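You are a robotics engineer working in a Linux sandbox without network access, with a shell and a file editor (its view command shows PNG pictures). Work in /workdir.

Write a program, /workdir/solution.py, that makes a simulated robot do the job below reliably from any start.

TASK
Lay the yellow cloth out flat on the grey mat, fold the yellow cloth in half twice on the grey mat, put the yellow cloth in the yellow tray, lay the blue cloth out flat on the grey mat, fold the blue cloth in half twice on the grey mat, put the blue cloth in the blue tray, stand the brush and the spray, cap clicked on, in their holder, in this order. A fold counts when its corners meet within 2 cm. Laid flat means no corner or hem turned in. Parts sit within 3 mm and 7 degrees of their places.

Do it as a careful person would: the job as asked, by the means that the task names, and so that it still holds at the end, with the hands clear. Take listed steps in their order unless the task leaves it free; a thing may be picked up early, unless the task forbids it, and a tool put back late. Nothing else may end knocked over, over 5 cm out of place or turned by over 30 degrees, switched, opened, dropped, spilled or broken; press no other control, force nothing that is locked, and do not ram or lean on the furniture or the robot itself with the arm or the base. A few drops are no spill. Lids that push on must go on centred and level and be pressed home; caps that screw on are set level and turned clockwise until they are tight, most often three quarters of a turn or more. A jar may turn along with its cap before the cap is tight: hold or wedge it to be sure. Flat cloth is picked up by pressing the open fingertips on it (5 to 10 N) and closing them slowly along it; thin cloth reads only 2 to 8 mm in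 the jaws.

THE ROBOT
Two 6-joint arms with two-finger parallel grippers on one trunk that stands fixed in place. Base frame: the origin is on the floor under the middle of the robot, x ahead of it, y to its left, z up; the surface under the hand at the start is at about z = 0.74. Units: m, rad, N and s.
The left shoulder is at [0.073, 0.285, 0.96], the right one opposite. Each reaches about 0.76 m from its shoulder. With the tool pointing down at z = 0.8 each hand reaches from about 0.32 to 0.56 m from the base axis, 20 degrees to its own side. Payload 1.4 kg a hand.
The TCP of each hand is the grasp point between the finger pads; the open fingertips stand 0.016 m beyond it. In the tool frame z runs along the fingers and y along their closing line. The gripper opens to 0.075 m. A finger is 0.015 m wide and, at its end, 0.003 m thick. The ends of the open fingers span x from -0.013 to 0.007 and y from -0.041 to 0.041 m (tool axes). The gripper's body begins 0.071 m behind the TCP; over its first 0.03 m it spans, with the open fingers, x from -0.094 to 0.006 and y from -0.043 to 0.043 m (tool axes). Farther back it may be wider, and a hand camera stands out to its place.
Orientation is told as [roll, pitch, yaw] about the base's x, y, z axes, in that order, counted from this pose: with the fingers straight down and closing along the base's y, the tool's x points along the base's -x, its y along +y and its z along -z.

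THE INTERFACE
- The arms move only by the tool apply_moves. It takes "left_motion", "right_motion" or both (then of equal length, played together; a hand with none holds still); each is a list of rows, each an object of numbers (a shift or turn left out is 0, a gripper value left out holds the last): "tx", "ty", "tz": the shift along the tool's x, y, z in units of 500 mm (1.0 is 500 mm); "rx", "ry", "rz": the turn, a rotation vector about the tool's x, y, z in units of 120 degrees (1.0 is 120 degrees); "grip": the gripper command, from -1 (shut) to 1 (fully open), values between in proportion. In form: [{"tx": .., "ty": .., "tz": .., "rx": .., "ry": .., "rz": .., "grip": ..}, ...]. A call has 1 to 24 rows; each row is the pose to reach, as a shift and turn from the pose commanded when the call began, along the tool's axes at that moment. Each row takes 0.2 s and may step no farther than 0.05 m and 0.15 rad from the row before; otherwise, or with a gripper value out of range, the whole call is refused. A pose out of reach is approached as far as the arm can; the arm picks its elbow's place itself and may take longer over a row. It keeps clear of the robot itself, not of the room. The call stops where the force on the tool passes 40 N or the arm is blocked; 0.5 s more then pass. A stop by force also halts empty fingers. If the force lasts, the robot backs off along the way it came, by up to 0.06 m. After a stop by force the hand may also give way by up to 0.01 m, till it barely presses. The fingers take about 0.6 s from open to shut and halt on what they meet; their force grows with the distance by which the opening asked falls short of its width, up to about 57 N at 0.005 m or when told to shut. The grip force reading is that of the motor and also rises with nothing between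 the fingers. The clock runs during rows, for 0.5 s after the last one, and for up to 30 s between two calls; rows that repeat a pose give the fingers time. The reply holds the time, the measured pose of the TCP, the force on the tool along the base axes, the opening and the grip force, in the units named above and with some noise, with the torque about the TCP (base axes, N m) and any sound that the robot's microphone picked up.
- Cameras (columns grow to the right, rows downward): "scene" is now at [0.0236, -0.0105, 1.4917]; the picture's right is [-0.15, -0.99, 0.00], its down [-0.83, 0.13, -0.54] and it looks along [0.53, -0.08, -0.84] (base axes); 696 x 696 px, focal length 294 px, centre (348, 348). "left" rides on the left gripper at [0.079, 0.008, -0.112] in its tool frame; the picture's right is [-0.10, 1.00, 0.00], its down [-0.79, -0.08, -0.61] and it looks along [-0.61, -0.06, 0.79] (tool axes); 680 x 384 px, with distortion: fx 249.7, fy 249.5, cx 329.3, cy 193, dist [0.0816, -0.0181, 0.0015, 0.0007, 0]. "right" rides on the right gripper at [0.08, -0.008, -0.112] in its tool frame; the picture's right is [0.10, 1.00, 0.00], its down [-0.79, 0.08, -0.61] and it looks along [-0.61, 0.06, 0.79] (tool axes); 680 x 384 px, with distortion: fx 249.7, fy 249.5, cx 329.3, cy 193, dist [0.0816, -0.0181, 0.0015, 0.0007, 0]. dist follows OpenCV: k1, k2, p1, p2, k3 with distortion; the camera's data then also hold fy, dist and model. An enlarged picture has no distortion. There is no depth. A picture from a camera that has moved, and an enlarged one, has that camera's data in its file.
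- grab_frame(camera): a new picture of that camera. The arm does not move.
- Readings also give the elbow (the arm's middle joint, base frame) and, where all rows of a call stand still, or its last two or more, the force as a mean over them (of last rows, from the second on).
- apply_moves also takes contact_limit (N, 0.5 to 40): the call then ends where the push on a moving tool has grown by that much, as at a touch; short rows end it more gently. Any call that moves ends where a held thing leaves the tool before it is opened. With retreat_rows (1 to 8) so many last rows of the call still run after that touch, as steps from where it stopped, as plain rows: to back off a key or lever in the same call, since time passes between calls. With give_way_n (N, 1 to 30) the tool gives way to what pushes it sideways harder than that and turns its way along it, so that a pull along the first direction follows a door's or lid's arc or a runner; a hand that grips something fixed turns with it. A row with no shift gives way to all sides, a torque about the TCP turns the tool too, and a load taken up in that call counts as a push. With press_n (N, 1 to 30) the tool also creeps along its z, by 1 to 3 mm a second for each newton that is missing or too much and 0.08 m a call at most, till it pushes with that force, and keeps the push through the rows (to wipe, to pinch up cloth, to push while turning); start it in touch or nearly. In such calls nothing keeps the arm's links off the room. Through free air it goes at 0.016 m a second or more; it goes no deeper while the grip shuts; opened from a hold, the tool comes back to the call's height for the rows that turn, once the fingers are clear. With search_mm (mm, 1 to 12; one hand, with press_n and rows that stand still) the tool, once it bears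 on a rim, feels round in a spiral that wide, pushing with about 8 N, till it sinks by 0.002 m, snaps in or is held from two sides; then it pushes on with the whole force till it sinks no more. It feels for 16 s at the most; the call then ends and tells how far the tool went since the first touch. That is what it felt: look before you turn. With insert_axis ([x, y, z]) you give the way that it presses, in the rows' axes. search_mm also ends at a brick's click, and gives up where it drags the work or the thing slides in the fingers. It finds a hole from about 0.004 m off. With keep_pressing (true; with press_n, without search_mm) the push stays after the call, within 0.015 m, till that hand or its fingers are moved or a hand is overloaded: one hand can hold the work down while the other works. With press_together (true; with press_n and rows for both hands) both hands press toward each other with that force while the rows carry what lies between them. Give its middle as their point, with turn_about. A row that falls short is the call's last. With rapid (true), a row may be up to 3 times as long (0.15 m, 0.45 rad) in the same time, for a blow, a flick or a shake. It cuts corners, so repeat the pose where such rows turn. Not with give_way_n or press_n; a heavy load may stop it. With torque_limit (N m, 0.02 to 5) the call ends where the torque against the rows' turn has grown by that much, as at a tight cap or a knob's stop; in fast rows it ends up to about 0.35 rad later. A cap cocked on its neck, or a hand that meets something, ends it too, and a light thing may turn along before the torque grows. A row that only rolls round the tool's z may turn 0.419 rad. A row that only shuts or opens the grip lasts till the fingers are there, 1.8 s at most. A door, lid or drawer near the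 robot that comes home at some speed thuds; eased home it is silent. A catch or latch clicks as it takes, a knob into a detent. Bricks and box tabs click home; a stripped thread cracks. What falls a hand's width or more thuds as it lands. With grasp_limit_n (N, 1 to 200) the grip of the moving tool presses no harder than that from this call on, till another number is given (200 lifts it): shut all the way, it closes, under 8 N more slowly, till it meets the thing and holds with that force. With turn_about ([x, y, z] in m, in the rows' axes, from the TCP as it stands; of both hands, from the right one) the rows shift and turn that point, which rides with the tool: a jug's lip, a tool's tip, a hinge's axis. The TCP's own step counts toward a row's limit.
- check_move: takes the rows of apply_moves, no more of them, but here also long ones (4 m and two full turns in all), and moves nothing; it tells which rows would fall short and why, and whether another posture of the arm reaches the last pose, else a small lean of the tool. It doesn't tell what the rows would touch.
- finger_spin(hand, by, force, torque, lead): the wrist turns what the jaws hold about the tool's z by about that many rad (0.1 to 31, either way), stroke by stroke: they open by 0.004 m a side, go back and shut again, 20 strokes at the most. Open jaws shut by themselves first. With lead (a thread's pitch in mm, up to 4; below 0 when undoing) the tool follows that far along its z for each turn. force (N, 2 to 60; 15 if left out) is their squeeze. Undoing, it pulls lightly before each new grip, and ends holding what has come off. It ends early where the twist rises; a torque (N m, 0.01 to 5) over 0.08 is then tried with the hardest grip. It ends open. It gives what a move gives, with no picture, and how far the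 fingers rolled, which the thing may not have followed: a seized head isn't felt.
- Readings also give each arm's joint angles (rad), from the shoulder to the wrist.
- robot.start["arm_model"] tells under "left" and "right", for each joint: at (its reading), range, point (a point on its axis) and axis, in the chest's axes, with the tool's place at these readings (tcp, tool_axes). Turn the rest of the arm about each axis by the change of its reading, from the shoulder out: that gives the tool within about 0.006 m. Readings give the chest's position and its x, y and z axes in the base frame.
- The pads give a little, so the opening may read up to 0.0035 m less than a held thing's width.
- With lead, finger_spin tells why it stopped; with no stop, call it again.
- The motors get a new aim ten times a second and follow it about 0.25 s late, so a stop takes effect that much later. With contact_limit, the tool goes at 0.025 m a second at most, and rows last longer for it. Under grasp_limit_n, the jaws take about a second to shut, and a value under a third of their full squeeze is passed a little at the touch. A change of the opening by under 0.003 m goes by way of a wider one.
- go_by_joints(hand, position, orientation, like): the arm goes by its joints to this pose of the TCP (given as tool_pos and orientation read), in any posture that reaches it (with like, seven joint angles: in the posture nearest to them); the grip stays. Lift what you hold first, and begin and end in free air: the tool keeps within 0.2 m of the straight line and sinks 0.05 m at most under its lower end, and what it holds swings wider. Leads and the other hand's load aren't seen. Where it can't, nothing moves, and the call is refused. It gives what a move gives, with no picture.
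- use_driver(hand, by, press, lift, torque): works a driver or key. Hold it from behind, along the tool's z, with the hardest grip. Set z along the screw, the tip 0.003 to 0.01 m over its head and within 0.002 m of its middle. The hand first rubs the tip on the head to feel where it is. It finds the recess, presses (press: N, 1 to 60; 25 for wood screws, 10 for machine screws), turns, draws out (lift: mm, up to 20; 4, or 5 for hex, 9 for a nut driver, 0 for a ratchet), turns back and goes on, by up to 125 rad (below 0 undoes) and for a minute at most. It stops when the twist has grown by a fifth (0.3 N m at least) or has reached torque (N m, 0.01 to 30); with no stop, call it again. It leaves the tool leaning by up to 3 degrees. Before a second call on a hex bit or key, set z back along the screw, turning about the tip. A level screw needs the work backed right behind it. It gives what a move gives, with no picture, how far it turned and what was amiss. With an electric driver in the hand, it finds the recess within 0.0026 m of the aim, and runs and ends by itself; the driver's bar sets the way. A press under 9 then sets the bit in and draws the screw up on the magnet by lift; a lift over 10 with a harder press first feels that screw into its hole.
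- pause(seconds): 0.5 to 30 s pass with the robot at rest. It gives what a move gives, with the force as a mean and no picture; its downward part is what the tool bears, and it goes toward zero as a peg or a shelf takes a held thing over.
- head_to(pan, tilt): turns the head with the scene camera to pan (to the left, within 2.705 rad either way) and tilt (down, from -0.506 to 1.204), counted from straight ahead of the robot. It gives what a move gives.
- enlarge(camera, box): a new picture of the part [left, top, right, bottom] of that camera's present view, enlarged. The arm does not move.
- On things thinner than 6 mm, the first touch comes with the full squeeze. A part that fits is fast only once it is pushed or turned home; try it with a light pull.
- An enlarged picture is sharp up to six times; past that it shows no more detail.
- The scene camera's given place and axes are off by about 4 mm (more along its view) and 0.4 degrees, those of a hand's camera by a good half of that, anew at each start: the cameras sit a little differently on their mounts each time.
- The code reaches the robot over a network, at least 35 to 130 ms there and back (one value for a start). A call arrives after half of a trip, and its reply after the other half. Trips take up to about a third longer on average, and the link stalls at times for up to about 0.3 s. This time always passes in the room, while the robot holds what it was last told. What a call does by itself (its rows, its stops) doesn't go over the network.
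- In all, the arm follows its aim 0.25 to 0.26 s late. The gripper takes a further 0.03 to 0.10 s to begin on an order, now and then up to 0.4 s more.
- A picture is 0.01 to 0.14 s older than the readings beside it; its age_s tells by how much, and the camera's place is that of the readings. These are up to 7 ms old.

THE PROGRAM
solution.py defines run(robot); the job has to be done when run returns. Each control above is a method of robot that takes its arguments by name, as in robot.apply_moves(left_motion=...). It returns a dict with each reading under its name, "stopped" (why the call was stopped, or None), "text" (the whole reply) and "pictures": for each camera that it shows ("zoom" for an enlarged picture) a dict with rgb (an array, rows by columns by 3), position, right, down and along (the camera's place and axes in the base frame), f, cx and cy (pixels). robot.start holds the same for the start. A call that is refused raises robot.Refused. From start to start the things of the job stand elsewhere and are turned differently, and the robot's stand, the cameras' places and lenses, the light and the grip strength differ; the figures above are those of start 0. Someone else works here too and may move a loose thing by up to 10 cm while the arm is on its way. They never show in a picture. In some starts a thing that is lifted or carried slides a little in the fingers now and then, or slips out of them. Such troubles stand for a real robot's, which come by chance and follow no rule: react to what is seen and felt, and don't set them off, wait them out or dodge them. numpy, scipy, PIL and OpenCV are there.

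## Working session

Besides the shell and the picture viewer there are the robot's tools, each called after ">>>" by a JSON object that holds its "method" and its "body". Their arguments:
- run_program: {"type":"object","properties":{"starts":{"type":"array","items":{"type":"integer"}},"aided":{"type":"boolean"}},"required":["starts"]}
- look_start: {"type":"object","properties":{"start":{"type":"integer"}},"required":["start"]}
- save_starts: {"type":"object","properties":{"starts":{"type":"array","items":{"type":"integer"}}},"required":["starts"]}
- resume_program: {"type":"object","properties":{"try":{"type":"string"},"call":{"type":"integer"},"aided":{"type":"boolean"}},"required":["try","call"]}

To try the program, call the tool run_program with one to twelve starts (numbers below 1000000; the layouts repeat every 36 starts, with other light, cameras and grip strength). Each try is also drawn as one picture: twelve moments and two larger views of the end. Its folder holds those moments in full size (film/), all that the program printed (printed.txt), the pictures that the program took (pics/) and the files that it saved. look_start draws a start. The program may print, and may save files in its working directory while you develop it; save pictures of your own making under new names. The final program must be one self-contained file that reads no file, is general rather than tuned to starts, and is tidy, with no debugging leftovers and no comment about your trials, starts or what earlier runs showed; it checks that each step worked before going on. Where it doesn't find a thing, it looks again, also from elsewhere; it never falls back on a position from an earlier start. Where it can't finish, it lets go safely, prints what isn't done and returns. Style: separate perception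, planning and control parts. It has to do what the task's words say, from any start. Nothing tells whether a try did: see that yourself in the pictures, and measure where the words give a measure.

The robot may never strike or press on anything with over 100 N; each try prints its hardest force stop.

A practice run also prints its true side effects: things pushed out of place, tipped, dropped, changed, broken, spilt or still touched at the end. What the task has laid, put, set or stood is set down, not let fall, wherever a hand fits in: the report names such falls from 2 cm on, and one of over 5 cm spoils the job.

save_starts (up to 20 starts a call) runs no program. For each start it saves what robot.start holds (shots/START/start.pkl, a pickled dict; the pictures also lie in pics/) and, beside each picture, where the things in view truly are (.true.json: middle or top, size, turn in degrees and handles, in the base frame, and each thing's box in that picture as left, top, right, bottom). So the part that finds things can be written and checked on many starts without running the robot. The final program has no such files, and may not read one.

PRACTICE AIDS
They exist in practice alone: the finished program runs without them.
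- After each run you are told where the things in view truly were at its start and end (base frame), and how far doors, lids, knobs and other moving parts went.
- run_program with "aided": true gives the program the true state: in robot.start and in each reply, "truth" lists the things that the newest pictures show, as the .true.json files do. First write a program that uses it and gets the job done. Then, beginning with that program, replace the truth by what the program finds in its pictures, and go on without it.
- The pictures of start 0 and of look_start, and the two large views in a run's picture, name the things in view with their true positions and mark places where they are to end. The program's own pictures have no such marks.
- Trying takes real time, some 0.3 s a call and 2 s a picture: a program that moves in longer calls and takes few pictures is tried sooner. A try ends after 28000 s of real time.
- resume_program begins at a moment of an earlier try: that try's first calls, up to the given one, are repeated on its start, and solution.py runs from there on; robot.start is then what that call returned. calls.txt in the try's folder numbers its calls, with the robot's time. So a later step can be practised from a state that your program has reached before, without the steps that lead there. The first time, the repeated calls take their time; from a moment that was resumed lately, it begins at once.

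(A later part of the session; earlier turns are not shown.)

```bash
cd /workdir && cat src/30_cloth.py; cat dev/dbg.py dev/e19.py
```

```text
# ----------------------------------------------------------------------------
# Perception: trays and cloths
# ----------------------------------------------------------------------------

COLOURS = {"yellow": (24, 122), "blue": (106, 95)}  # hue, least saturation
TRAY_HALF, TRAY_RIM, TRAY_FLOOR = 0.088, 0.02, 0.004
CLOTH_SIDE, CLOTH_HEIGHT = 0.25, 0.002
SPREAD_AREA = 0.044
SHARP = 0.25  # the least squareness of a free corner


def colour_mask(view, colour):
    hue, least = COLOURS[colour]
    hsv = cv2.cvtColor(cv2.GaussianBlur(view.rgb, (0, 0), 0.7), cv2.COLOR_RGB2HSV).astype(np.float32)
    return ((abs(wrap(hsv[..., 0] - hue, 180)) < 11) & (hsv[..., 1] > least) & (hsv[..., 2] > 25)).astype(np.uint8)


def hull_mask(view, points):
    hull = cv2.convexHull(np.round(view.project(points) * 8).astype(np.int32))
    return cv2.fillConvexPoly(np.zeros(view.rgb.shape[:2], np.uint8), hull, 1, shift=3)


def tray_box(tray, margin=0.0):
    return [at(place, height) for place in tray.place(SQUARE * (TRAY_HALF + margin)) for height in (0.0, TRAY_RIM)]


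def find_tray(view, colour):
    """The square of this colour that has a tray's size, or None."""
    mask = colour_mask(view, colour).astype(np.float32)
    grid = Grid(view.on_level(np.array(mask.shape[::-1]) / 2), 0.45, 0.003)
    top = view.sample(mask, grid.points(TRAY_RIM / 2))
    size, best = int(2 * TRAY_HALF / grid.step), (0.0, None)
    for yaw in np.radians(np.arange(-45, 45, 5)):
        turn = cv2.getRotationMatrix2D(tuple((np.array(top.shape) - 1) / 2), -np.degrees(yaw), 1.0)
        upright = cv2.warpAffine(top, turn, top.shape)
        inside, near, far = (cv2.blur(upright, (n, n)) * n * n for n in (size - 2, size + 4, size + 10))
        score = 3 * inside / (size - 2) ** 2 - 2 - (far - near) / (12 * size + 84)
        row, column = np.unravel_index(score.argmax(), score.shape)
        pixel = cv2.invertAffineTransform(turn) @ [column, row, 1]
        best = max(best, (score.max(), Square(grid.place(pixel), yaw)), key=lambda pair: pair[0])
    return refine_tray(view, mask, best[1]) if best[0] > 0.35 else None


def tray_is_at(view, colour, tray):
    return colour_mask(view, colour)[hull_mask(view, tray_box(tray, -0.003)) > 0].mean() > 0.95


def refine_tray(view, mask, tray):
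    """Fit the tray's silhouette to the mask's border."""
    inner = cv2.distanceTransform(mask.astype(np.uint8), cv2.DIST_L2, 5)
    distance = cv2.distanceTransform(1 - mask.astype(np.uint8), cv2.DIST_L2, 5) - inner
    shares = np.linspace(0.12, 0.88, 15)[:, None]

    def gaps(x):
        square, points = Square(x[:2], x[2]), []
        corners = square.place(SQUARE * TRAY_HALF)
        for a, b in zip(corners, np.roll(corners, -1, 0)):
            faces_camera = left_of(b - a) @ (view.pose.p[:2] - a) < 0
            points += [at(place, 0.002 if faces_camera else TRAY_RIM) for place in a + shares * (b - a)]
        return ndimage.map_coordinates(distance, view.project(points).T[::-1], order=1, mode="nearest")

    x = least_squares(gaps, [*tray.middle, tray.yaw], loss="cauchy", f_scale=2.0, x_scale=[0.01, 0.01, 0.1]).x
    return Square(x[:2], x[2])


def resampled(loop, step=0.001):
    closed = np.vstack([loop, loop[:1]])
    length = np.r_[0, np.cumsum(np.linalg.norm(np.diff(closed, axis=0), axis=1))]
    marks = np.arange(0, length[-1], step)
    return np.stack([np.interp(marks, length, closed[:, k]) for k in (0, 1)], 1)


def signed_area(loop):
    return 0.5 * float(np.sum(loop[:, 0] * np.roll(loop[:, 1], -1) - loop[:, 1] * np.roll(loop[:, 0], -1)))


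@dataclass
class Corner:
    """A sharp turn of a cloth's outline, which runs counterclockwise."""
    place: np.ndarray
    index: int
    edges: np.ndarray  # directions of the outline's two arms: the one before, the one after
    angle: float
    square: float  # near 1 for a sharp right angle
    quality: float  # near 1 if it also lies flat and single

    @property
    def inward(self):
        return unit(self.edges.sum(0))


@dataclass
class Hem:
    """A stretch of the outline that may be a hem between two corners."""
    ends: np.ndarray
    ways: np.ndarray  # its direction from each end
    length: float
    score: float  # above 0 for a likely one


class Cloth:
    """A cloth as one picture shows it, laid onto the table's plane."""

    def __init__(self, view, mask, hidden, height):
        self.view, self.mask, self.height = view, mask, height
        contour = max(cv2.findContours(mask, cv2.RETR_EXTERNAL, cv2.CHAIN_APPROX_NONE)[0], key=len)[:, 0]
        contour = ndimage.gaussian_filter1d(contour.astype(float), 1.0, axis=0, mode="wrap")
        outline = resampled(view.on_level(contour, height)[:, :2])
        self.outline = outline if signed_area(outline) > 0 else outline[::-1]
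        self.area = signed_area(self.outline)
        self.grid = Grid((outline.min(0) + outline.max(0)) / 2, np.ptp(outline, axis=0) / 2 + 0.02, 0.001)
        self.filled = cv2.fillPoly(np.zeros(self.grid.shape, np.uint8),
                                   [np.round(self.grid.pixel(outline)).astype(np.int32)], 1)
        self.depth = cv2.distanceTransform(self.filled, cv2.DIST_L2, 5) * self.grid.step
        self.middle = self.grid.place(np.argwhere(self.filled).mean(0)[::-1])
        self.top = view.sample(view.rgb, self.grid.points(height))
        self.creases = self._creases()
        pixels = np.round(view.project([at(place, height) for place in self.outline])).astype(int)
        pixels = np.clip(pixels, 0, np.array(mask.shape[::-1]) - 1)
        self.cut = cv2.dilate(hidden, np.ones((9, 9), np.uint8))[pixels[:, 1], pixels[:, 0]] > 0
        self.corners = self._corners()

    def _creases(self):
        """The steepness of the shading within the outline, in shares of the brightness per millimetre."""
        inside = (self.depth > 0.0025).astype(np.float32)
        light = np.log(self.top.max(-1).astype(np.float32) + 5)
        smooth = cv2.GaussianBlur(light * inside, (0, 0), 1.5) / (cv2.GaussianBlur(inside, (0, 0), 1.5) + 1e-6)
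        return np.hypot(*np.gradient(smooth)) * inside

    def stretch(self, index, first, last):
        return self.outline[np.arange(index + first, index + last, np.sign(last - first)) % len(self.outline)]

    def _angles(self, span):
        before, after = (np.roll(self.outline, k, 0) - self.outline for k in (span, -span))
        return (np.arctan2(*before.T[::-1]) - np.arctan2(*after.T[::-1])) % (2 * np.pi)

    def _corners(self):
        sharp, wide = self._angles(9), self._angles(30)
        turn = sharp + self._angles(18)
        peaks = (turn == ndimage.minimum_filter1d(turn, 21, mode="wrap")) & (np.minimum(sharp, wide + 0.2) < 2.5)
        corners = []
        for index in np.nonzero(peaks & ~ndimage.maximum_filter1d(self.cut, 21, mode="wrap"))[0]:
            arms = [self.stretch(index, 3 * way, 22 * way) for way in (-1, 1)]
            edges = np.array([unit(arm[-7:].mean(0) - arm[:7].mean(0)) for arm in arms])
            angle = (heading(edges[0]) - heading(edges[1])) % (2 * np.pi)
            place = self.outline[index]
            if 0.5 < angle < 2.4:
                normals = np.array([left_of(edge) for edge in edges])
                meeting = np.linalg.solve(normals, [n @ arm.mean(0) for n, arm in zip(normals, arms)])
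                place = meeting if norm(meeting - place) < 0.005 else place
            shape = np.array([(sharp[index] - 1.68) / 0.3, (angle - np.pi / 2) / 0.25, (wide[index] - np.pi / 2) / 0.35])
            near = (np.linalg.norm(self.grid.points()[..., :2] - place, axis=-1) < 0.04) & (self.depth > 0.003)
            creased = np.percentile(self.creases[near], 92) if near.any() else 1.0
            square = float(np.exp(-shape @ shape / 4))
            corners.append(Corner(place, int(index), edges, angle, square, square / (1 + (creased / 0.03) ** 2)))
        return corners

    def hems(self):
        """Stretches between two corners, scored by how long, straight and smooth they are."""
        hems = []
        for a, b in itertools.permutations([corner for corner in self.corners if corner.angle < 2.6], 2):
            count, chord, line = (b.index - a.index) % len(self.outline), norm(b.place - a.place), unit(b.place - a.place)
            if not 0.12 < chord < CLOTH_SIDE + 0.018 or not 100 < count < 330:
                continue
            points = self.stretch(a.index, 0, count)
            insets = (points - a.place) @ left_of(line)
            band = points[count // 8:-count // 8:2, None] + np.outer([0.004, 0.008, 0.014, 0.022], left_of(line))
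            rough = np.minimum(self.grid.look_up(self.creases, band), 0.05).mean()
            length = min(CLOTH_SIDE, chord + 0.6 * (count / 1000 - chord) * (insets.min() > -0.015))
            ends = sum(0.6 * c.square + 0.3 * c.quality - 0.5 * max(0.0, c.angle - 1.9) for c in (a, b))
            score = 8 * (length - CLOTH_SIDE) + 25 * insets.min() - 6 * insets.max() - 50 * rough + ends
            ways = np.array([unit(points[55] - points[8]), unit(points[-55] - points[-8])])
            hems.append(Hem(np.array([a.place, b.place]), ways, length, float(score)))
        return hems

    def within(self, place, distance):
        """The middle of what lies of the cloth at this distance from a place on its outline."""
        places = self.grid.place(np.argwhere(self.filled)[:, ::-1])
        return places[np.argsort(abs(np.linalg.norm(places - place, axis=1) - distance))[:150]].mean(0)

    def sharpness(self, place):
        """How much like a free corner the outline is at this place, from 0 to 1."""
        return max((corner.square for corner in self.corners if norm(corner.place - place) < 0.016), default=0.0)


class Quad:
    """Four straight hems fitted to a cloth's outline, counterclockwise."""

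    def __init__(self, cloth):
        outline = cloth.outline
        corners = cv2.boxPoints(cv2.minAreaRect(outline.astype(np.float32))).astype(float)
        corners = corners if signed_area(corners) > 0 else corners[::-1]
        for _ in range(3):
            shares, insets = self._measure(corners, outline)
            lines = []
            for k, start in enumerate(corners):
                mine = (abs(insets).argmin(0) == k) & (abs(shares[k] - 0.5) < 0.4)
                points = outline[mine] if mine.sum() > 10 else np.array([start, corners[(k + 1) % 4]])
                line = cv2.fitLine((1000 * points).astype(np.float32), cv2.DIST_HUBER, 0, 0.01, 0.01).ravel()
                lines.append([*left_of(line[:2]), left_of(line[:2]) @ line[2:] / 1000])
            pairs = np.stack([np.roll(lines, 1, 0), lines], 1)
            if abs(np.linalg.det(pairs[..., :2])).min() < 0.5:
                break
            corners = np.linalg.solve(pairs[..., :2], pairs[..., 2:])[..., 0]
        shares, insets = self._measure(corners, outline)
        self.corners, self.middle = corners, corners.mean(0)
        self.lengths = np.linalg.norm(np.roll(corners, -1, 0) - corners, axis=1)
        self.midpoints = (np.roll(corners, -1, 0) + corners) / 2
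        self.corner_gaps = np.maximum(np.linalg.norm(outline[:, None] - corners, axis=-1).min(0), 0.0)
        self.hem_gaps = np.array([np.max(abs(insets[k]), initial=0.0,
                                         where=(abs(insets).argmin(0) == k) & (abs(shares[k] - 0.5) < 0.4))
                                  for k in range(4)])

    @staticmethod
    def _measure(corners, points):
        """For each hem and point: how far along the hem it lies, as a share, and how far inside."""
        hems = np.roll(corners, -1, 0) - corners
        offsets = points - corners[:, None]
        lengths = np.linalg.norm(hems, axis=1, keepdims=True) + 1e-9
        return ((offsets * hems[:, None]).sum(-1) / lengths ** 2,
                (offsets * (hems[:, ::-1] * [-1, 1])[:, None]).sum(-1) / lengths)

    def inward(self, k):
        return unit(unit(self.corners[k - 1] - self.corners[k]) + unit(self.corners[(k + 1) % 4] - self.corners[k]))

    def hem(self, k, cloth):
        """This side as a hem, between the cloth's nearest points to its corners."""
        corners = np.roll(self.corners, -k, 0)[:2]
        way = unit(corners[1] - corners[0])
        ends = cloth.outline[np.linalg.norm(cloth.outline[:, None] - corners, axis=-1).argmin(0)]
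        flaw = self.corner_gaps[k] + self.corner_gaps[(k + 1) % 4] + self.hem_gaps[k]
        return Hem(ends, np.array([way, -way]), min(CLOTH_SIDE, self.lengths[k]), -12 * flaw + 8 * min(0.0, self.lengths[k] - CLOTH_SIDE))

    def facing(self, way):
        """The number of the hem that lies farthest this way."""
        return int(np.argmax([left_of(unit(self.corners[k] - self.corners[(k + 1) % 4])) @ way for k in range(4)]))


def is_spread(cloth, quad):
    """Whether the cloth lies single and four-sided, though it may be pleated or have a tip turned in."""
    return cloth.area > SPREAD_AREA and quad.hem_gaps.max() < 0.022 and 0.17 < quad.lengths.min() and quad.lengths.max() < 0.29


def is_flat(cloth, quad):
    """Whether it has its whole size, straight hems and four sharp corners."""
    tips = [max((c for c in cloth.corners if norm(c.place - corner) < 0.016), key=lambda c: c.square, default=None)
            for corner in quad.corners]
    if not all(tip and tip.square > SHARP for tip in tips):
        return False
    sides = np.array([norm(a.place - b.place) for a, b in zip(tips, tips[1:] + tips[:1])])
    return abs(sides - CLOTH_SIDE).max() < 0.009 and cloth.area > 0.0605 and quad.hem_gaps.max() < 0.007


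def is_folded(cloth, quad, way, length, width):
    """Whether the outline is a clean rectangle, so long across this way and so wide along it."""
    sides = np.roll(quad.lengths, -quad.facing(way)) - [length, width] * 2
    return sides.min() > -0.012 and sides.max() < 0.011 and quad.corner_gaps.max() < 0.012 and quad.hem_gaps.max() < 0.008


def contact(cloth, tray):
    """The middle of where the cloth lies against the tray's rim or over it; None if it does not."""
    touching = abs(tray.offset(cloth.outline)).max(1) < TRAY_HALF + 0.012
    return cloth.outline[touching].mean(0) if touching.sum() > 8 else None


def overhang(mat, places):
    """How far these places reach beyond the mat."""
    return float(abs(mat.offset(places)).max() - MAT_HALF)


def find_cloth(view, colour, tray=None, hidden=None, height=CLOTH_HEIGHT):
    """The largest patch of this colour outside its tray, or None."""
    hidden = np.zeros(view.rgb.shape[:2], np.uint8) if hidden is None else hidden.astype(np.uint8)
    hidden[[0, -1]] = hidden[:, [0, -1]] = 1
    if tray is not None:
        hidden |= hull_mask(view, tray_box(tray, 0.004))
    mask = cv2.morphologyEx(colour_mask(view, colour) & (1 - hidden), cv2.MORPH_OPEN, np.ones((2, 2), np.uint8))
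    mask = np.maximum(mask, np.roll(mask, -1, (0, 1))) & colour_mask(view, colour) & (1 - hidden)
    count, labels, stats, _ = cv2.connectedComponentsWithStats(mask)
    if count < 2 or stats[1:, cv2.CC_STAT_AREA].max() < 600:
        return None
    return Cloth(view, (labels == 1 + stats[1:, cv2.CC_STAT_AREA].argmax()).astype(np.uint8), hidden, height)


def has_moved(before, now, colour):
    """Whether the later of two like pictures shows this colour where the earlier one does not."""
    new = colour_mask(now, colour) > cv2.dilate(colour_mask(before, colour), np.ones((7, 7), np.uint8))
    return cv2.morphologyEx(new.astype(np.uint8), cv2.MORPH_OPEN, np.ones((3, 3), np.uint8)).sum() > 200


def flap_lengths(view, colour, place, yaw):
    """How far the cloth reaches to either side of a hand that has gathered it at this place on its edge."""
    aside = np.arange(-0.135, 0.136, 0.002)
    strip = place + aside[:, None, None] * left_of(along(yaw)) + np.arange(0.0, 0.026, 0.005)[:, None] * along(yaw)
    points = np.dstack([strip, np.full(strip.shape[:2], TABLE + CLOTH_HEIGHT)])
    covered = view.sample(colour_mask(view, colour), points).mean(1) > 0.4
    return np.array([-aside[covered].min(initial=0.0), aside[covered].max(initial=0.0)])

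import pickle as _pk, time as _time, os as _os
np.set_printoptions(precision=4, suppress=True, linewidth=200)
_T0 = _time.time()
def DBG(*a):
    with open('log.txt', 'a') as f: print(*a, file=f)
_N = [0]
def SAVE(name, obj):
    _N[0] += 1
    if isinstance(obj, np.ndarray):
        cv2.imwrite(f'd{_N[0]:03d}_{name}.jpg', obj[..., ::-1] if obj.ndim == 3 else obj, [1, 92])
    else:
        d = {k: ((v.p, v.R) if isinstance(v, Pose) else v) for k, v in obj.__dict__.items()}
        _pk.dump(d, open(f'd{_N[0]:03d}_{name}.pk', 'wb'))
def LOAD(f):
    v = View.__new__(View); d = _pk.load(open(f, 'rb'))
    v.__dict__.update({k: (Pose(*x) if isinstance(x, tuple) else x) for k, x in d.items()}); return v
_call = Motion.call
_CALLS = [0]
def _logged(self, name, **k):
    t0 = self.reply['time_s']; r = _call(self, name, **k); _CALLS[0] += 1
    n = len(k.get('left_motion', k.get('right_motion', [])))
    with open('texts.txt', 'a') as f: print(f'#{_CALLS[0]} {name} rows={n} dt={r.get("time_s", t0) - t0:.1f}', ' | '.join(l for l in r['text'].split('\n') if not any(w in l for w in ('elbow', 'chest', 'torque:', 'head pan', 'orientation'))) if name == 'apply_moves' else '', file=f)
    cut = r.get('stopped') or next((key + ' ' + str(r[key]) for key in r if 'out of reach' in key), None)
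    extra = [l for l in r['text'].split('\n') if ('sound' in l or 'leant' in l or 'heard' in l)]
    if cut or extra: DBG('   !', _CALLS[0], name, cut, extra)
    if 'truth' in r: self.truth = {**getattr(self, 'truth', {}), **{t['name']: t for t in r['truth']}}
    return r
Motion.call = _logged
def NOW(m): return f"[#{_CALLS[0]} t={m.reply['time_s']} real={_time.time()-_T0:.0f}]"
def DRAW(cloth, marks=(), scale=2):
    im = cv2.resize(cloth.top, None, fx=scale, fy=scale, interpolation=cv2.INTER_CUBIC)
    P = lambda p: tuple(int(v) for v in np.round((cloth.grid.pixel(p) + 0.5) * scale - 0.5))
    for c in cloth.corners:
        col = (255, 0, 0) if c.quality > 0.3 else (255, 255, 255)
        cv2.circle(im, P(c.place), 4, col, 1)
        cv2.putText(im, f'{c.quality:.2f}', P(c.place + 0.012 * c.inward), 0, 0.5, col, 1)
    for p in marks: cv2.drawMarker(im, P(p), (255, 0, 255), 1, 12, 2)
    cv2.putText(im, f'A={cloth.area*1e4:.0f}', (2, im.shape[0] - 5), 0, 0.6, (0, 255, 0), 1)
    n = max(im.shape[:2] + (330 * scale,)); out = np.zeros((n, n, 3), np.uint8); out[:im.shape[0], :im.shape[1]] = im
    return out
def STATE(m, hs=('right',)):
    def tipz(h): p = m.pose(h); return round(((p.tip[2] - TABLE) - 0.005 * abs(p.R[2, 0])) * 1e3, 1)
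    return ' | '.join(f"{h[0]} {m.pose(h).tip[:2].round(3)} z={tipz(h)} tilt={np.degrees(m.pose(h).R[2,1]):.1f} w={m.width(h)*1e3:.1f} g={m.reply[h+'_gripper_force']:.0f} F={m.force(h).round(0)}" for h in hs) + f" t={m.reply['time_s']} #{_CALLS[0]}"
_NAMES = {'brush': 'dust brush', 'spray': 'screen spray', 'cap': 'spray cap'}
def TRUTH(hand, b):
    T = getattr(hand.motion, 'truth', {}); t = T.get(_NAMES[b.kind.name])
    if not t or 'grey mat' not in T: return (b.foot - [0, 0, TABLE]).round(4).tolist()
    c = np.array(t['centre']) + np.r_[hand.room.mat.middle - T['grey mat']['top'][:2], 0]
    return f"err{((b.foot + b.axis * t['size'][2] / 2 - c) * 1e3).round(1).tolist()} tilt{t.get('tilt')}"
def SIGHT(hand, view, body, seen, tag='sight'):
    im = view.rgb.copy()
    for b, col in ((body, (0, 255, 0)), (seen, (255, 0, 255))):
        for p in view.project(silhouette(b.kind, b.foot, b.axis, view.pose.p)) if b else (): cv2.circle(im, tuple(np.round(np.clip(p, -9, 999)).astype(int).tolist()), 2, col, -1)
    SAVE(f'{tag}_{body.kind.name}', im); SAVE(f'{tag}_{body.kind.name}', view)
    DBG(' ', tag, body.kind.name, 'expected', TRUTH(hand, body), 'seen', seen and (((seen.foot - body.foot) * 1e3).round(1).tolist(), TRUTH(hand, seen), round(float(likeness(view, item_mask(view, body.kind.colour), body.kind, seen.foot, seen.axis)), 2)))

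PHOTOS = {'keep': (), 'air': False}
def SNAP(hands, hs, label):
    if label not in PHOTOS['keep']: return
    ims = []
    for h in hs:
        im = cv2.resize(hands.cameras.enlarged(h, [235, 75, 435, 188]).rgb, (400, 226), interpolation=cv2.INTER_AREA); im = np.clip(im.astype(np.float32) ** 0.8 * 3.3, 0, 255).astype(np.uint8)
        cv2.putText(im, f'{h[0]} {label} w={hands.motion.width(h)*1e3:.1f}', (3, 216), 0, 0.55, (255, 0, 255), 2); ims.append(im)
    SAVE('snap_' + label, np.vstack(ims))
def AIR(hands):
    if PHOTOS['air']: SAVE('air', hands.cameras.scene([hands.motion.pose(h).tip[:2] for h in HANDS], 0.05, 0.10).rgb)
def SEEN(job, name):
    cl, q = job.cloth, job.quad
    if cl is None: DBG('SEEN', name, None); return
    SAVE(name, cl.view); SAVE(name, DRAW(cl, q.corners))
    tips = [round(max((c.square for c in cl.corners if norm(c.place - k) < 0.016), default=0.0), 1) for k in q.corners]
    DBG('SEEN', job.colour, name, f'd{_N[0]:03d} A={cl.area*1e4:.0f} len', (q.lengths * 1e3).round().astype(int).tolist(), 'cgap', (q.corner_gaps * 1e3).round().astype(int).tolist(), 'hgap', int(q.hem_gaps.max() * 1e3), 'tips', tips, 'over', round(overhang(job.room.mat, cl.outline) * 1e3), NOW(job.hands.motion))
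def RESUMED(robot):
    """Motion, cameras and room at a resumed moment, with the start's calibration cached."""
    no = int(_os.getcwd().split('start')[-1].split('_')[0]); m = Motion(robot); c = Cameras(m); f = f'/workdir/cal/{no}.pk'
    if m.reply['time_s'] > 1:
        for h in HANDS: m.adrift[h] = True; m.resume_command(h)
    if _os.path.exists(f) and m.reply['time_s'] > 1:
        d = _pk.load(open(f, 'rb')); c.head = d['head']; c.correction = Pose(*d['corr']); mat = Square(*d['mat'])
        for h in HANDS: m.arms[h].errors = d[h]
        m.move({h: [parking_pose(h)] for h in HANDS})
        m.call('head_to', pan=c.head[0], tilt=c.head[1]); c.whole('scene')
    else:
        mat = set_up(m, c); d = dict(head=c.head, corr=(c.correction.p, c.correction.R), mat=(mat.middle, mat.yaw), **{h: m.arms[h].errors for h in HANDS})
        _pk.dump(d, open('cal.pk', 'wb'))
    DBG(_os.getcwd(), mat, NOW(m))
    return m, c, Room(m.arms, mat)
def FILM(hands, label, hs=HANDS, box=(170, 0, 510, 192)):
    ims = []
    for h in hs:
        im = cv2.resize(hands.cameras.enlarged(h, box).rgb, (510, 288), interpolation=cv2.INTER_AREA); im = np.clip(im.astype(np.float32) ** 0.8 * 3.3, 0, 255).astype(np.uint8)[::-1, ::-1].copy()
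        cv2.putText(im, f'{h[0]} {label} z={(hands.motion.pose(h).tip[2]-TABLE)*1e3:.0f} w={hands.motion.width(h)*1e3:.1f}', (3, 280), 0, 0.6, (255, 0, 255), 2); ims.append(im)
    SAVE('film_' + label, np.vstack(ims))
def ZOOM(H, h, label, box=(215, 60, 455, 196), size=(420, 238)):
    im = cv2.resize(H.cameras.enlarged(h, box).rgb, size, interpolation=cv2.INTER_AREA); im = np.clip(im.astype(np.float32) ** 0.8 * 3.3, 0, 255).astype(np.uint8)[::-1, ::-1].copy()
    cv2.putText(im, f'{h[0]} {label} z={(H.motion.pose(h).tip[2]-TABLE)*1e3:.0f} w={H.motion.width(h)*1e3:.1f}', (3, size[1] - 8), 0, 0.55, (255, 0, 255), 2); return im
def SHEET(name, ims, cols=4):
    ims = ims + [ims[0] * 0] * (-len(ims) % cols); SAVE(name, np.vstack([np.hstack(ims[k:k + cols]) for k in range(0, len(ims), cols)]))
LIMIT = 400
# colour, unhook, spread roll, small sweep, fold variant
LANES = {10: ('blue', (0.09, 0.06), 0.1, 0, 'A'), 15: ('blue', (0.14, 0.16), 0.0, 0, 'A'), 3: ('blue', (0.09, 0.06), 0.1, 1, 'C'), 19: ('blue', (0.14, 0.16), 0.1, 0, 'C'),
         25: ('blue', (0.06, 0.05), 0.0, 1, 'A'), 7: ('blue', (0.09, 0.06), 0.1, 1, 'C'),
         0: ('yellow', (0.09, 0.06), 0.1, 0, 'B'), 2: ('yellow', (0.09, 0.06), 0.1, 0, 'A'), 5: ('yellow', (0.09, 0.06), 0.0, 0, 'A'), 6: ('yellow', (0.09, 0.06), 0.1, 1, 'C'),
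         9: ('yellow', (0.09, 0.06), 0.0, 0, 'C'), 12: ('yellow', (0.09, 0.06), 0.0, 1, 'B')}
_START = [0]
def DEV_HOOK(job):
    t = job.hands.motion.reply['time_s'] - _START[0]
    if job.state == LOOSE and t > LIMIT - 110 and job.cloth.area > 0.058 and job.last[:4] != 'fold': job.state = FLAT; DBG('FORCED flat')
    if job.state == LOOSE and job.last == 'fold1' and t > LIMIT - 150 and job.cloth.area < 0.036 and job.quad.hem_gaps.max() < 0.012: job.state = HALVED; DBG('FORCED halved')
    if job.state == LOOSE and job.last == 'fold2' and job.crease is not None and t > LIMIT - 150: job.state = QUARTERED; DBG('FORCED quartered')
    if t > LIMIT - 40 * (job.state == LOOSE): raise Failed('time')
    PHOTOS['keep'] = {LOOSE: ('top', 'pressed', 'spread'), FLAT: ('lifted', 'low', 'dragged', 'down', 'free'), HALVED: ('lifted', 'low', 'dragged', 'down', 'free'), QUARTERED: ('closed', 'down')}[job.state]; PHOTOS['air'] = False
def run(robot):
    global UNHOOK, SPREAD_ROLL, TRAILS, ANGLES
    try:
        no = int(_os.getcwd().split('start')[-1].split('_')[0]); col, UNHOOK, SPREAD_ROLL, small, fv = LANES[no]
        if small: ClothHands.SWEEP, ClothHands.TOP = 0.005, 0.014
        if fv != 'A': TRAILS = [0.6, 0.0]
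        if fv == 'C': ANGLES = [110, 100, 120, 60, 70, 80]
        m, c, room = RESUMED(robot); DBG(LANES[no]); _START[0] = m.reply['time_s'] - 40
        jobs = {cc: ClothJob(m, c, room, cc, s) for cc, s in (('yellow', 1), ('blue', -1))}
        for j in jobs.values(): j.find_tray()
        ItemJob(m, c, room).look()
        jobs[col].do(); DBG('DONE', NOW(m))
        if m.reply['time_s'] < LIMIT - 80: jobs['blue' if col == 'yellow' else 'yellow'].do(); DBG('DONE', NOW(m))
    except Failed as e: DBG('FAILED', e)
    except Exception:
        import traceback; DBG(traceback.format_exc())
```

```bash
cd /workdir; cat src/40_plan.py
```

```text
# ----------------------------------------------------------------------------
# Planning: the room, and hand poses in it
# ----------------------------------------------------------------------------

JOINT_MARGIN, ARM_GAP, ROOM_GAP = 0.12, 0.02, 0.012
AIR_GAP = 0.032  # between hands that carry the cloth
MOST_LEAN, MOST_ROLL = 0.7, 0.62
PINCH_OPENING, NARROW_OPENING = 0.05, 0.042


class Room:
    """Both arms and what they must keep clear of."""

    PLATE = np.array([0.203, 0.447, 0.008])  # the plate under the arms: front edge, half width, half thickness
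    PLATE_HEIGHT, ARM_FOOT = 0.88, 0.07
    LEFT_LIMIT = 0.475  # of the work space, from the mat's middle

    def __init__(self, arms, mat):
        self.arms, self.mat = arms, mat
        self.things, self.trays = {}, {}

    def gap(self, hand, pose, opening=PINCH_OPENING, ignore=()):
        """The least room between this arm and anything but the other arm."""
        arm = self.arms[hand]
        balls = arm.balls(pose, opening)
        x, y, z, radius = balls.T
        beyond = np.maximum(np.c_[x, abs(y), abs(z - self.PLATE_HEIGHT)] - self.PLATE, 0)
        foot = np.hypot(np.hypot(x - arm.base[0], y - arm.base[1]), np.maximum(z - 1.0, 0)) - self.ARM_FOOT
        gaps = [(np.linalg.norm(beyond, axis=1) - radius).min(), (foot - radius).min(),
                (self.mat.middle[1] + self.LEFT_LIMIT - y - radius).min(),
                (z - radius - TABLE)[len(FINGER_BALLS):].min()]
        low = balls[z - radius < TABLE + 0.12]
        return min(gaps + [clearance(low, thing) for name, thing in self.things.items() if name not in ignore and len(low)])

    def allows(self, hand, *poses, least=ROOM_GAP, **options):
        return all(self.arms[hand].margin(pose) > JOINT_MARGIN and self.gap(hand, pose, **options) > least
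                   for pose in poses)

    def arm_balls(self, hand, pose, opening=PINCH_OPENING):
        """The arm where it truly is, and where the robot takes it to be."""
        arm = self.arms[hand]
        both = np.array([arm.balls(pose, opening), arm.balls(arm.reading_for(pose), opening)])
        both[:, len(FINGER_BALLS) + len(HAND_BALLS):, 3] += 0.007
        return both

    def apart(self, poses, least=ARM_GAP):
        return len(poses) < 2 or min(map(clearance, *(self.arm_balls(hand, poses[hand]) for hand in HANDS))) > least

    def swing_is_free(self, starts, ends):
        """Whether the arms can turn their joints evenly from these poses to those."""
        joints = {hand: np.linspace(self.arms[hand].joints(starts[hand]), self.arms[hand].joints(ends[hand]), 14)
                  for hand in ends}
        for k in range(12, 0, -1):
            poses = {hand: self.arms[hand].chain(joints[hand][k])[0] for hand in ends}
            if not self.apart(poses, 0.01) or any(self.gap(hand, pose) < 0.006 for hand, pose in poses.items()):
                return False
        return True

    def way_in(self, poses):
        """Poses to pass between the parking places and these, or None."""
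        parked = {hand: parking_pose(hand) for hand in poses}
        if self.swing_is_free(parked, poses):
            return []
        for rise, aside, ahead in itertools.product((0.07, 0.14, 0.2), (0.0, 0.05), (0.0, 0.05)):
            via = {hand: self.raised(hand, pose, [ahead, SIDE[hand] * aside, rise]) for hand, pose in poses.items()}
            if all(via.values()) and self.swing_is_free(via, poses) and self.swing_is_free(parked, via):
                return [via]
        return None

    def raised(self, hand, pose, shift, **options):
        """The fingertips shifted so, with the hand tilted outward as far as the arm needs; or None."""
        outward = unit(pose.p[:2] - self.arms[hand].base[:2])
        poses = (tip_pose(pose.tip + shift, tilted(tilt * outward) @ pose.R) for tilt in np.arange(0, 0.9, 0.05))
        return next((pose for pose in poses if self.allows(hand, pose, **options)), None)


def rim_balls(tray):
    return np.array([[*at(place, TRAY_RIM - 0.002), -0.003] for place in resampled(tray.place(SQUARE * TRAY_HALF), 0.012)])


def column_balls(place, radius, height):
    return np.array([[*at(place, z), radius] for z in np.arange(height - radius / 2, 0, -radius)])


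def parking_pose(hand):
    return Pose(np.array([0.33, 0.29 if hand == "left" else -0.34, 1.14]), tool_axes(0.0, 0.75))


def tilted(tilt):
    """The turn that makes downward fingers point toward tilt, by the angle that is its length."""
    return rot(np.r_[-left_of(tilt), 0.0])


@dataclass
class Pinch:
    """Where and how a hand sets its open fingertips on the table."""
    place: np.ndarray
    yaw: float
    lean: float
    opening: float = PINCH_OPENING
    anchor: float = 0.0  # 1 or -1: the finger on that side of the tool's y stays put as the jaws close
    roll: float = 0.0  # lifts the finger on the tool's +y side

    def pose(self, height=0.0, width=None):
        """The hand's pose, so high above the table, when the jaws have closed to this width."""
        width = self.opening if width is None else width
        place = self.place + (self.opening - width) / 2 * self.drift
        axes = rot(np.r_[self.roll * along(self.yaw), 0.0]) @ tool_axes(self.yaw, self.lean)
        return tip_pose(at(place, height + 0.005 * abs(np.sin(self.lean)) + width / 2 * abs(np.sin(self.roll))), axes)

    @property
    def drift(self):
        """The way that the hand goes as the jaws close."""
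        return self.anchor * left_of(along(self.yaw))

    def undone(self, shut):
        """The pinch that smooths this one out from jaws that stand shut at this place, drawing the cloth taut."""
        opening = self.opening + 0.004
        return replace(self, place=shut - (0.008 + opening / 2) * self.drift, opening=opening)


@dataclass
class Hold:
    """Where a hand holds cloth in the air; tilt is the level direction of its fingers, times the angle."""
    point: np.ndarray
    yaw: float
    tilt: np.ndarray

    def pose(self):
        return tip_pose(self.point, tilted(self.tilt) @ tool_axes(self.yaw))


def azimuth(room, hand, place):
    return heading(place[:2] - room.arms[hand].base[:2])


def own_turn(room, hand, place, yaw):
    """The same direction, counted within half a turn of the arm's own."""
    return azimuth(room, hand, place) + wrap(yaw - azimuth(room, hand, place))


def reachable_hold(room, hand, point, yaw, tilt=(0.0, 0.0)):
    """The hold nearest to the wished one that the arm can take, or None."""
    bearing = azimuth(room, hand, point)
    yaw = float(np.clip(yaw, bearing - 1.8, bearing + 1.8))
    for more in sorted(np.arange(-0.6, 1.3, 0.1), key=abs):
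        hold = Hold(point, yaw, np.asarray(tilt) + more * along(bearing))
        if room.allows(hand, hold.pose()):
            return hold
    return None


def pair_of_holds(room, points, yaws, tilts):
    """Holds for both hands near the wished tilts, but leaning apart as far as it takes; or None."""
    line = unit(points["left"][:2] - points["right"][:2])
    spreads = [spread * line for spread in np.arange(0.0, 0.9, 0.15)] + [np.array([0.0, spread]) for spread in (0.2, 0.4, 0.6)]
    for spread, outward in sorted(itertools.product(spreads, (0.0, 0.3, 0.6)), key=lambda pair: norm(np.r_[pair])):
        holds = {}
        for hand in HANDS:
            tilt = tilts[hand] - SIDE[hand] * spread + outward * along(azimuth(room, hand, points[hand]))
            tilt = (tilt @ line) * line + np.clip(tilt @ left_of(line), -MOST_ROLL, MOST_ROLL) * left_of(line)
            holds[hand] = reachable_hold(room, hand, points[hand], yaws[hand], tilt)
        if all(holds.values()) and room.apart({hand: hold.pose() for hand, hold in holds.items()}, AIR_GAP):
            return holds
        if not all(holds.values()) and not spread.any():
            break
    return None


def leaning_pinches(room, hand, places, yaw, **options):
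    """For each lean at which the hand can set its fingertips down at all these places, those pinches; best first."""
    leans = sorted(np.arange(-0.4, MOST_LEAN + 0.01, 0.1), key=lambda lean: abs(lean - 0.12))
    rows = ([Pinch(place, own_turn(room, hand, places[0], yaw), lean, **options) for place in places] for lean in leans)
    return [row for row in rows if room.allows(hand, *(pinch.pose() for pinch in row), row[-1].pose(0.04))]


def pinch_place(cloth, target, yaw, opening=PINCH_OPENING, inset=0.002):
    """The place nearest to the target at which both fingertips stand on the cloth, or None."""
    places = Grid(target, 0.05, 0.002).points()[..., :2].reshape(-1, 2)
    feet = turned(SQUARE * [0.005, opening / 2 + 0.002], yaw)
    places = places[cloth.grid.look_up(cloth.depth, places[:, None] + feet).min(1) >= inset]
    return places[np.linalg.norm(places - target, axis=1).argmin()] if len(places) else None


def pinch_options(room, hand, cloth, target, yaws, yaw_cost, opening=PINCH_OPENING):
    """The pinches near a point of the cloth that the hand can take, each with its cost, the cheapest first."""
    options = []
    for yaw in yaws:
        place = pinch_place(cloth, target, yaw, opening)
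        for pinch, in [] if place is None else leaning_pinches(room, hand, [place], yaw, opening=opening):
            options.append((yaw_cost(pinch.yaw) + 2 * (pinch.lean - 0.1) ** 2 + 20 * norm(place - target), pinch))
    return sorted(options, key=lambda option: option[0])


def pair_of_pinches(room, options, most=40):
    """The cheapest pair among both hands' options that the arms can get to, and its cost; or None."""
    balls = {hand: [room.arm_balls(hand, pinch.pose(), pinch.opening) for _, pinch in options[hand][:most]] for hand in HANDS}
    pairs = sorted(itertools.product(*(range(len(balls[hand])) for hand in HANDS)),
                   key=lambda pair: options["left"][pair[0]][0] + options["right"][pair[1]][0])
    apart = ((left, right) for left, right in pairs
             if all(clearance(*both) > ARM_GAP for both in zip(balls["left"][left], balls["right"][right])))
    for left, right in itertools.islice(apart, 6):
        chosen = {"left": options["left"][left], "right": options["right"][right]}
        if room.way_in({hand: pinch.pose(0.04) for hand, (_, pinch) in chosen.items()}) is not None:
            return sum(cost for cost, _ in chosen.values()), {hand: pinch for hand, (_, pinch) in chosen.items()}
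    return None
```

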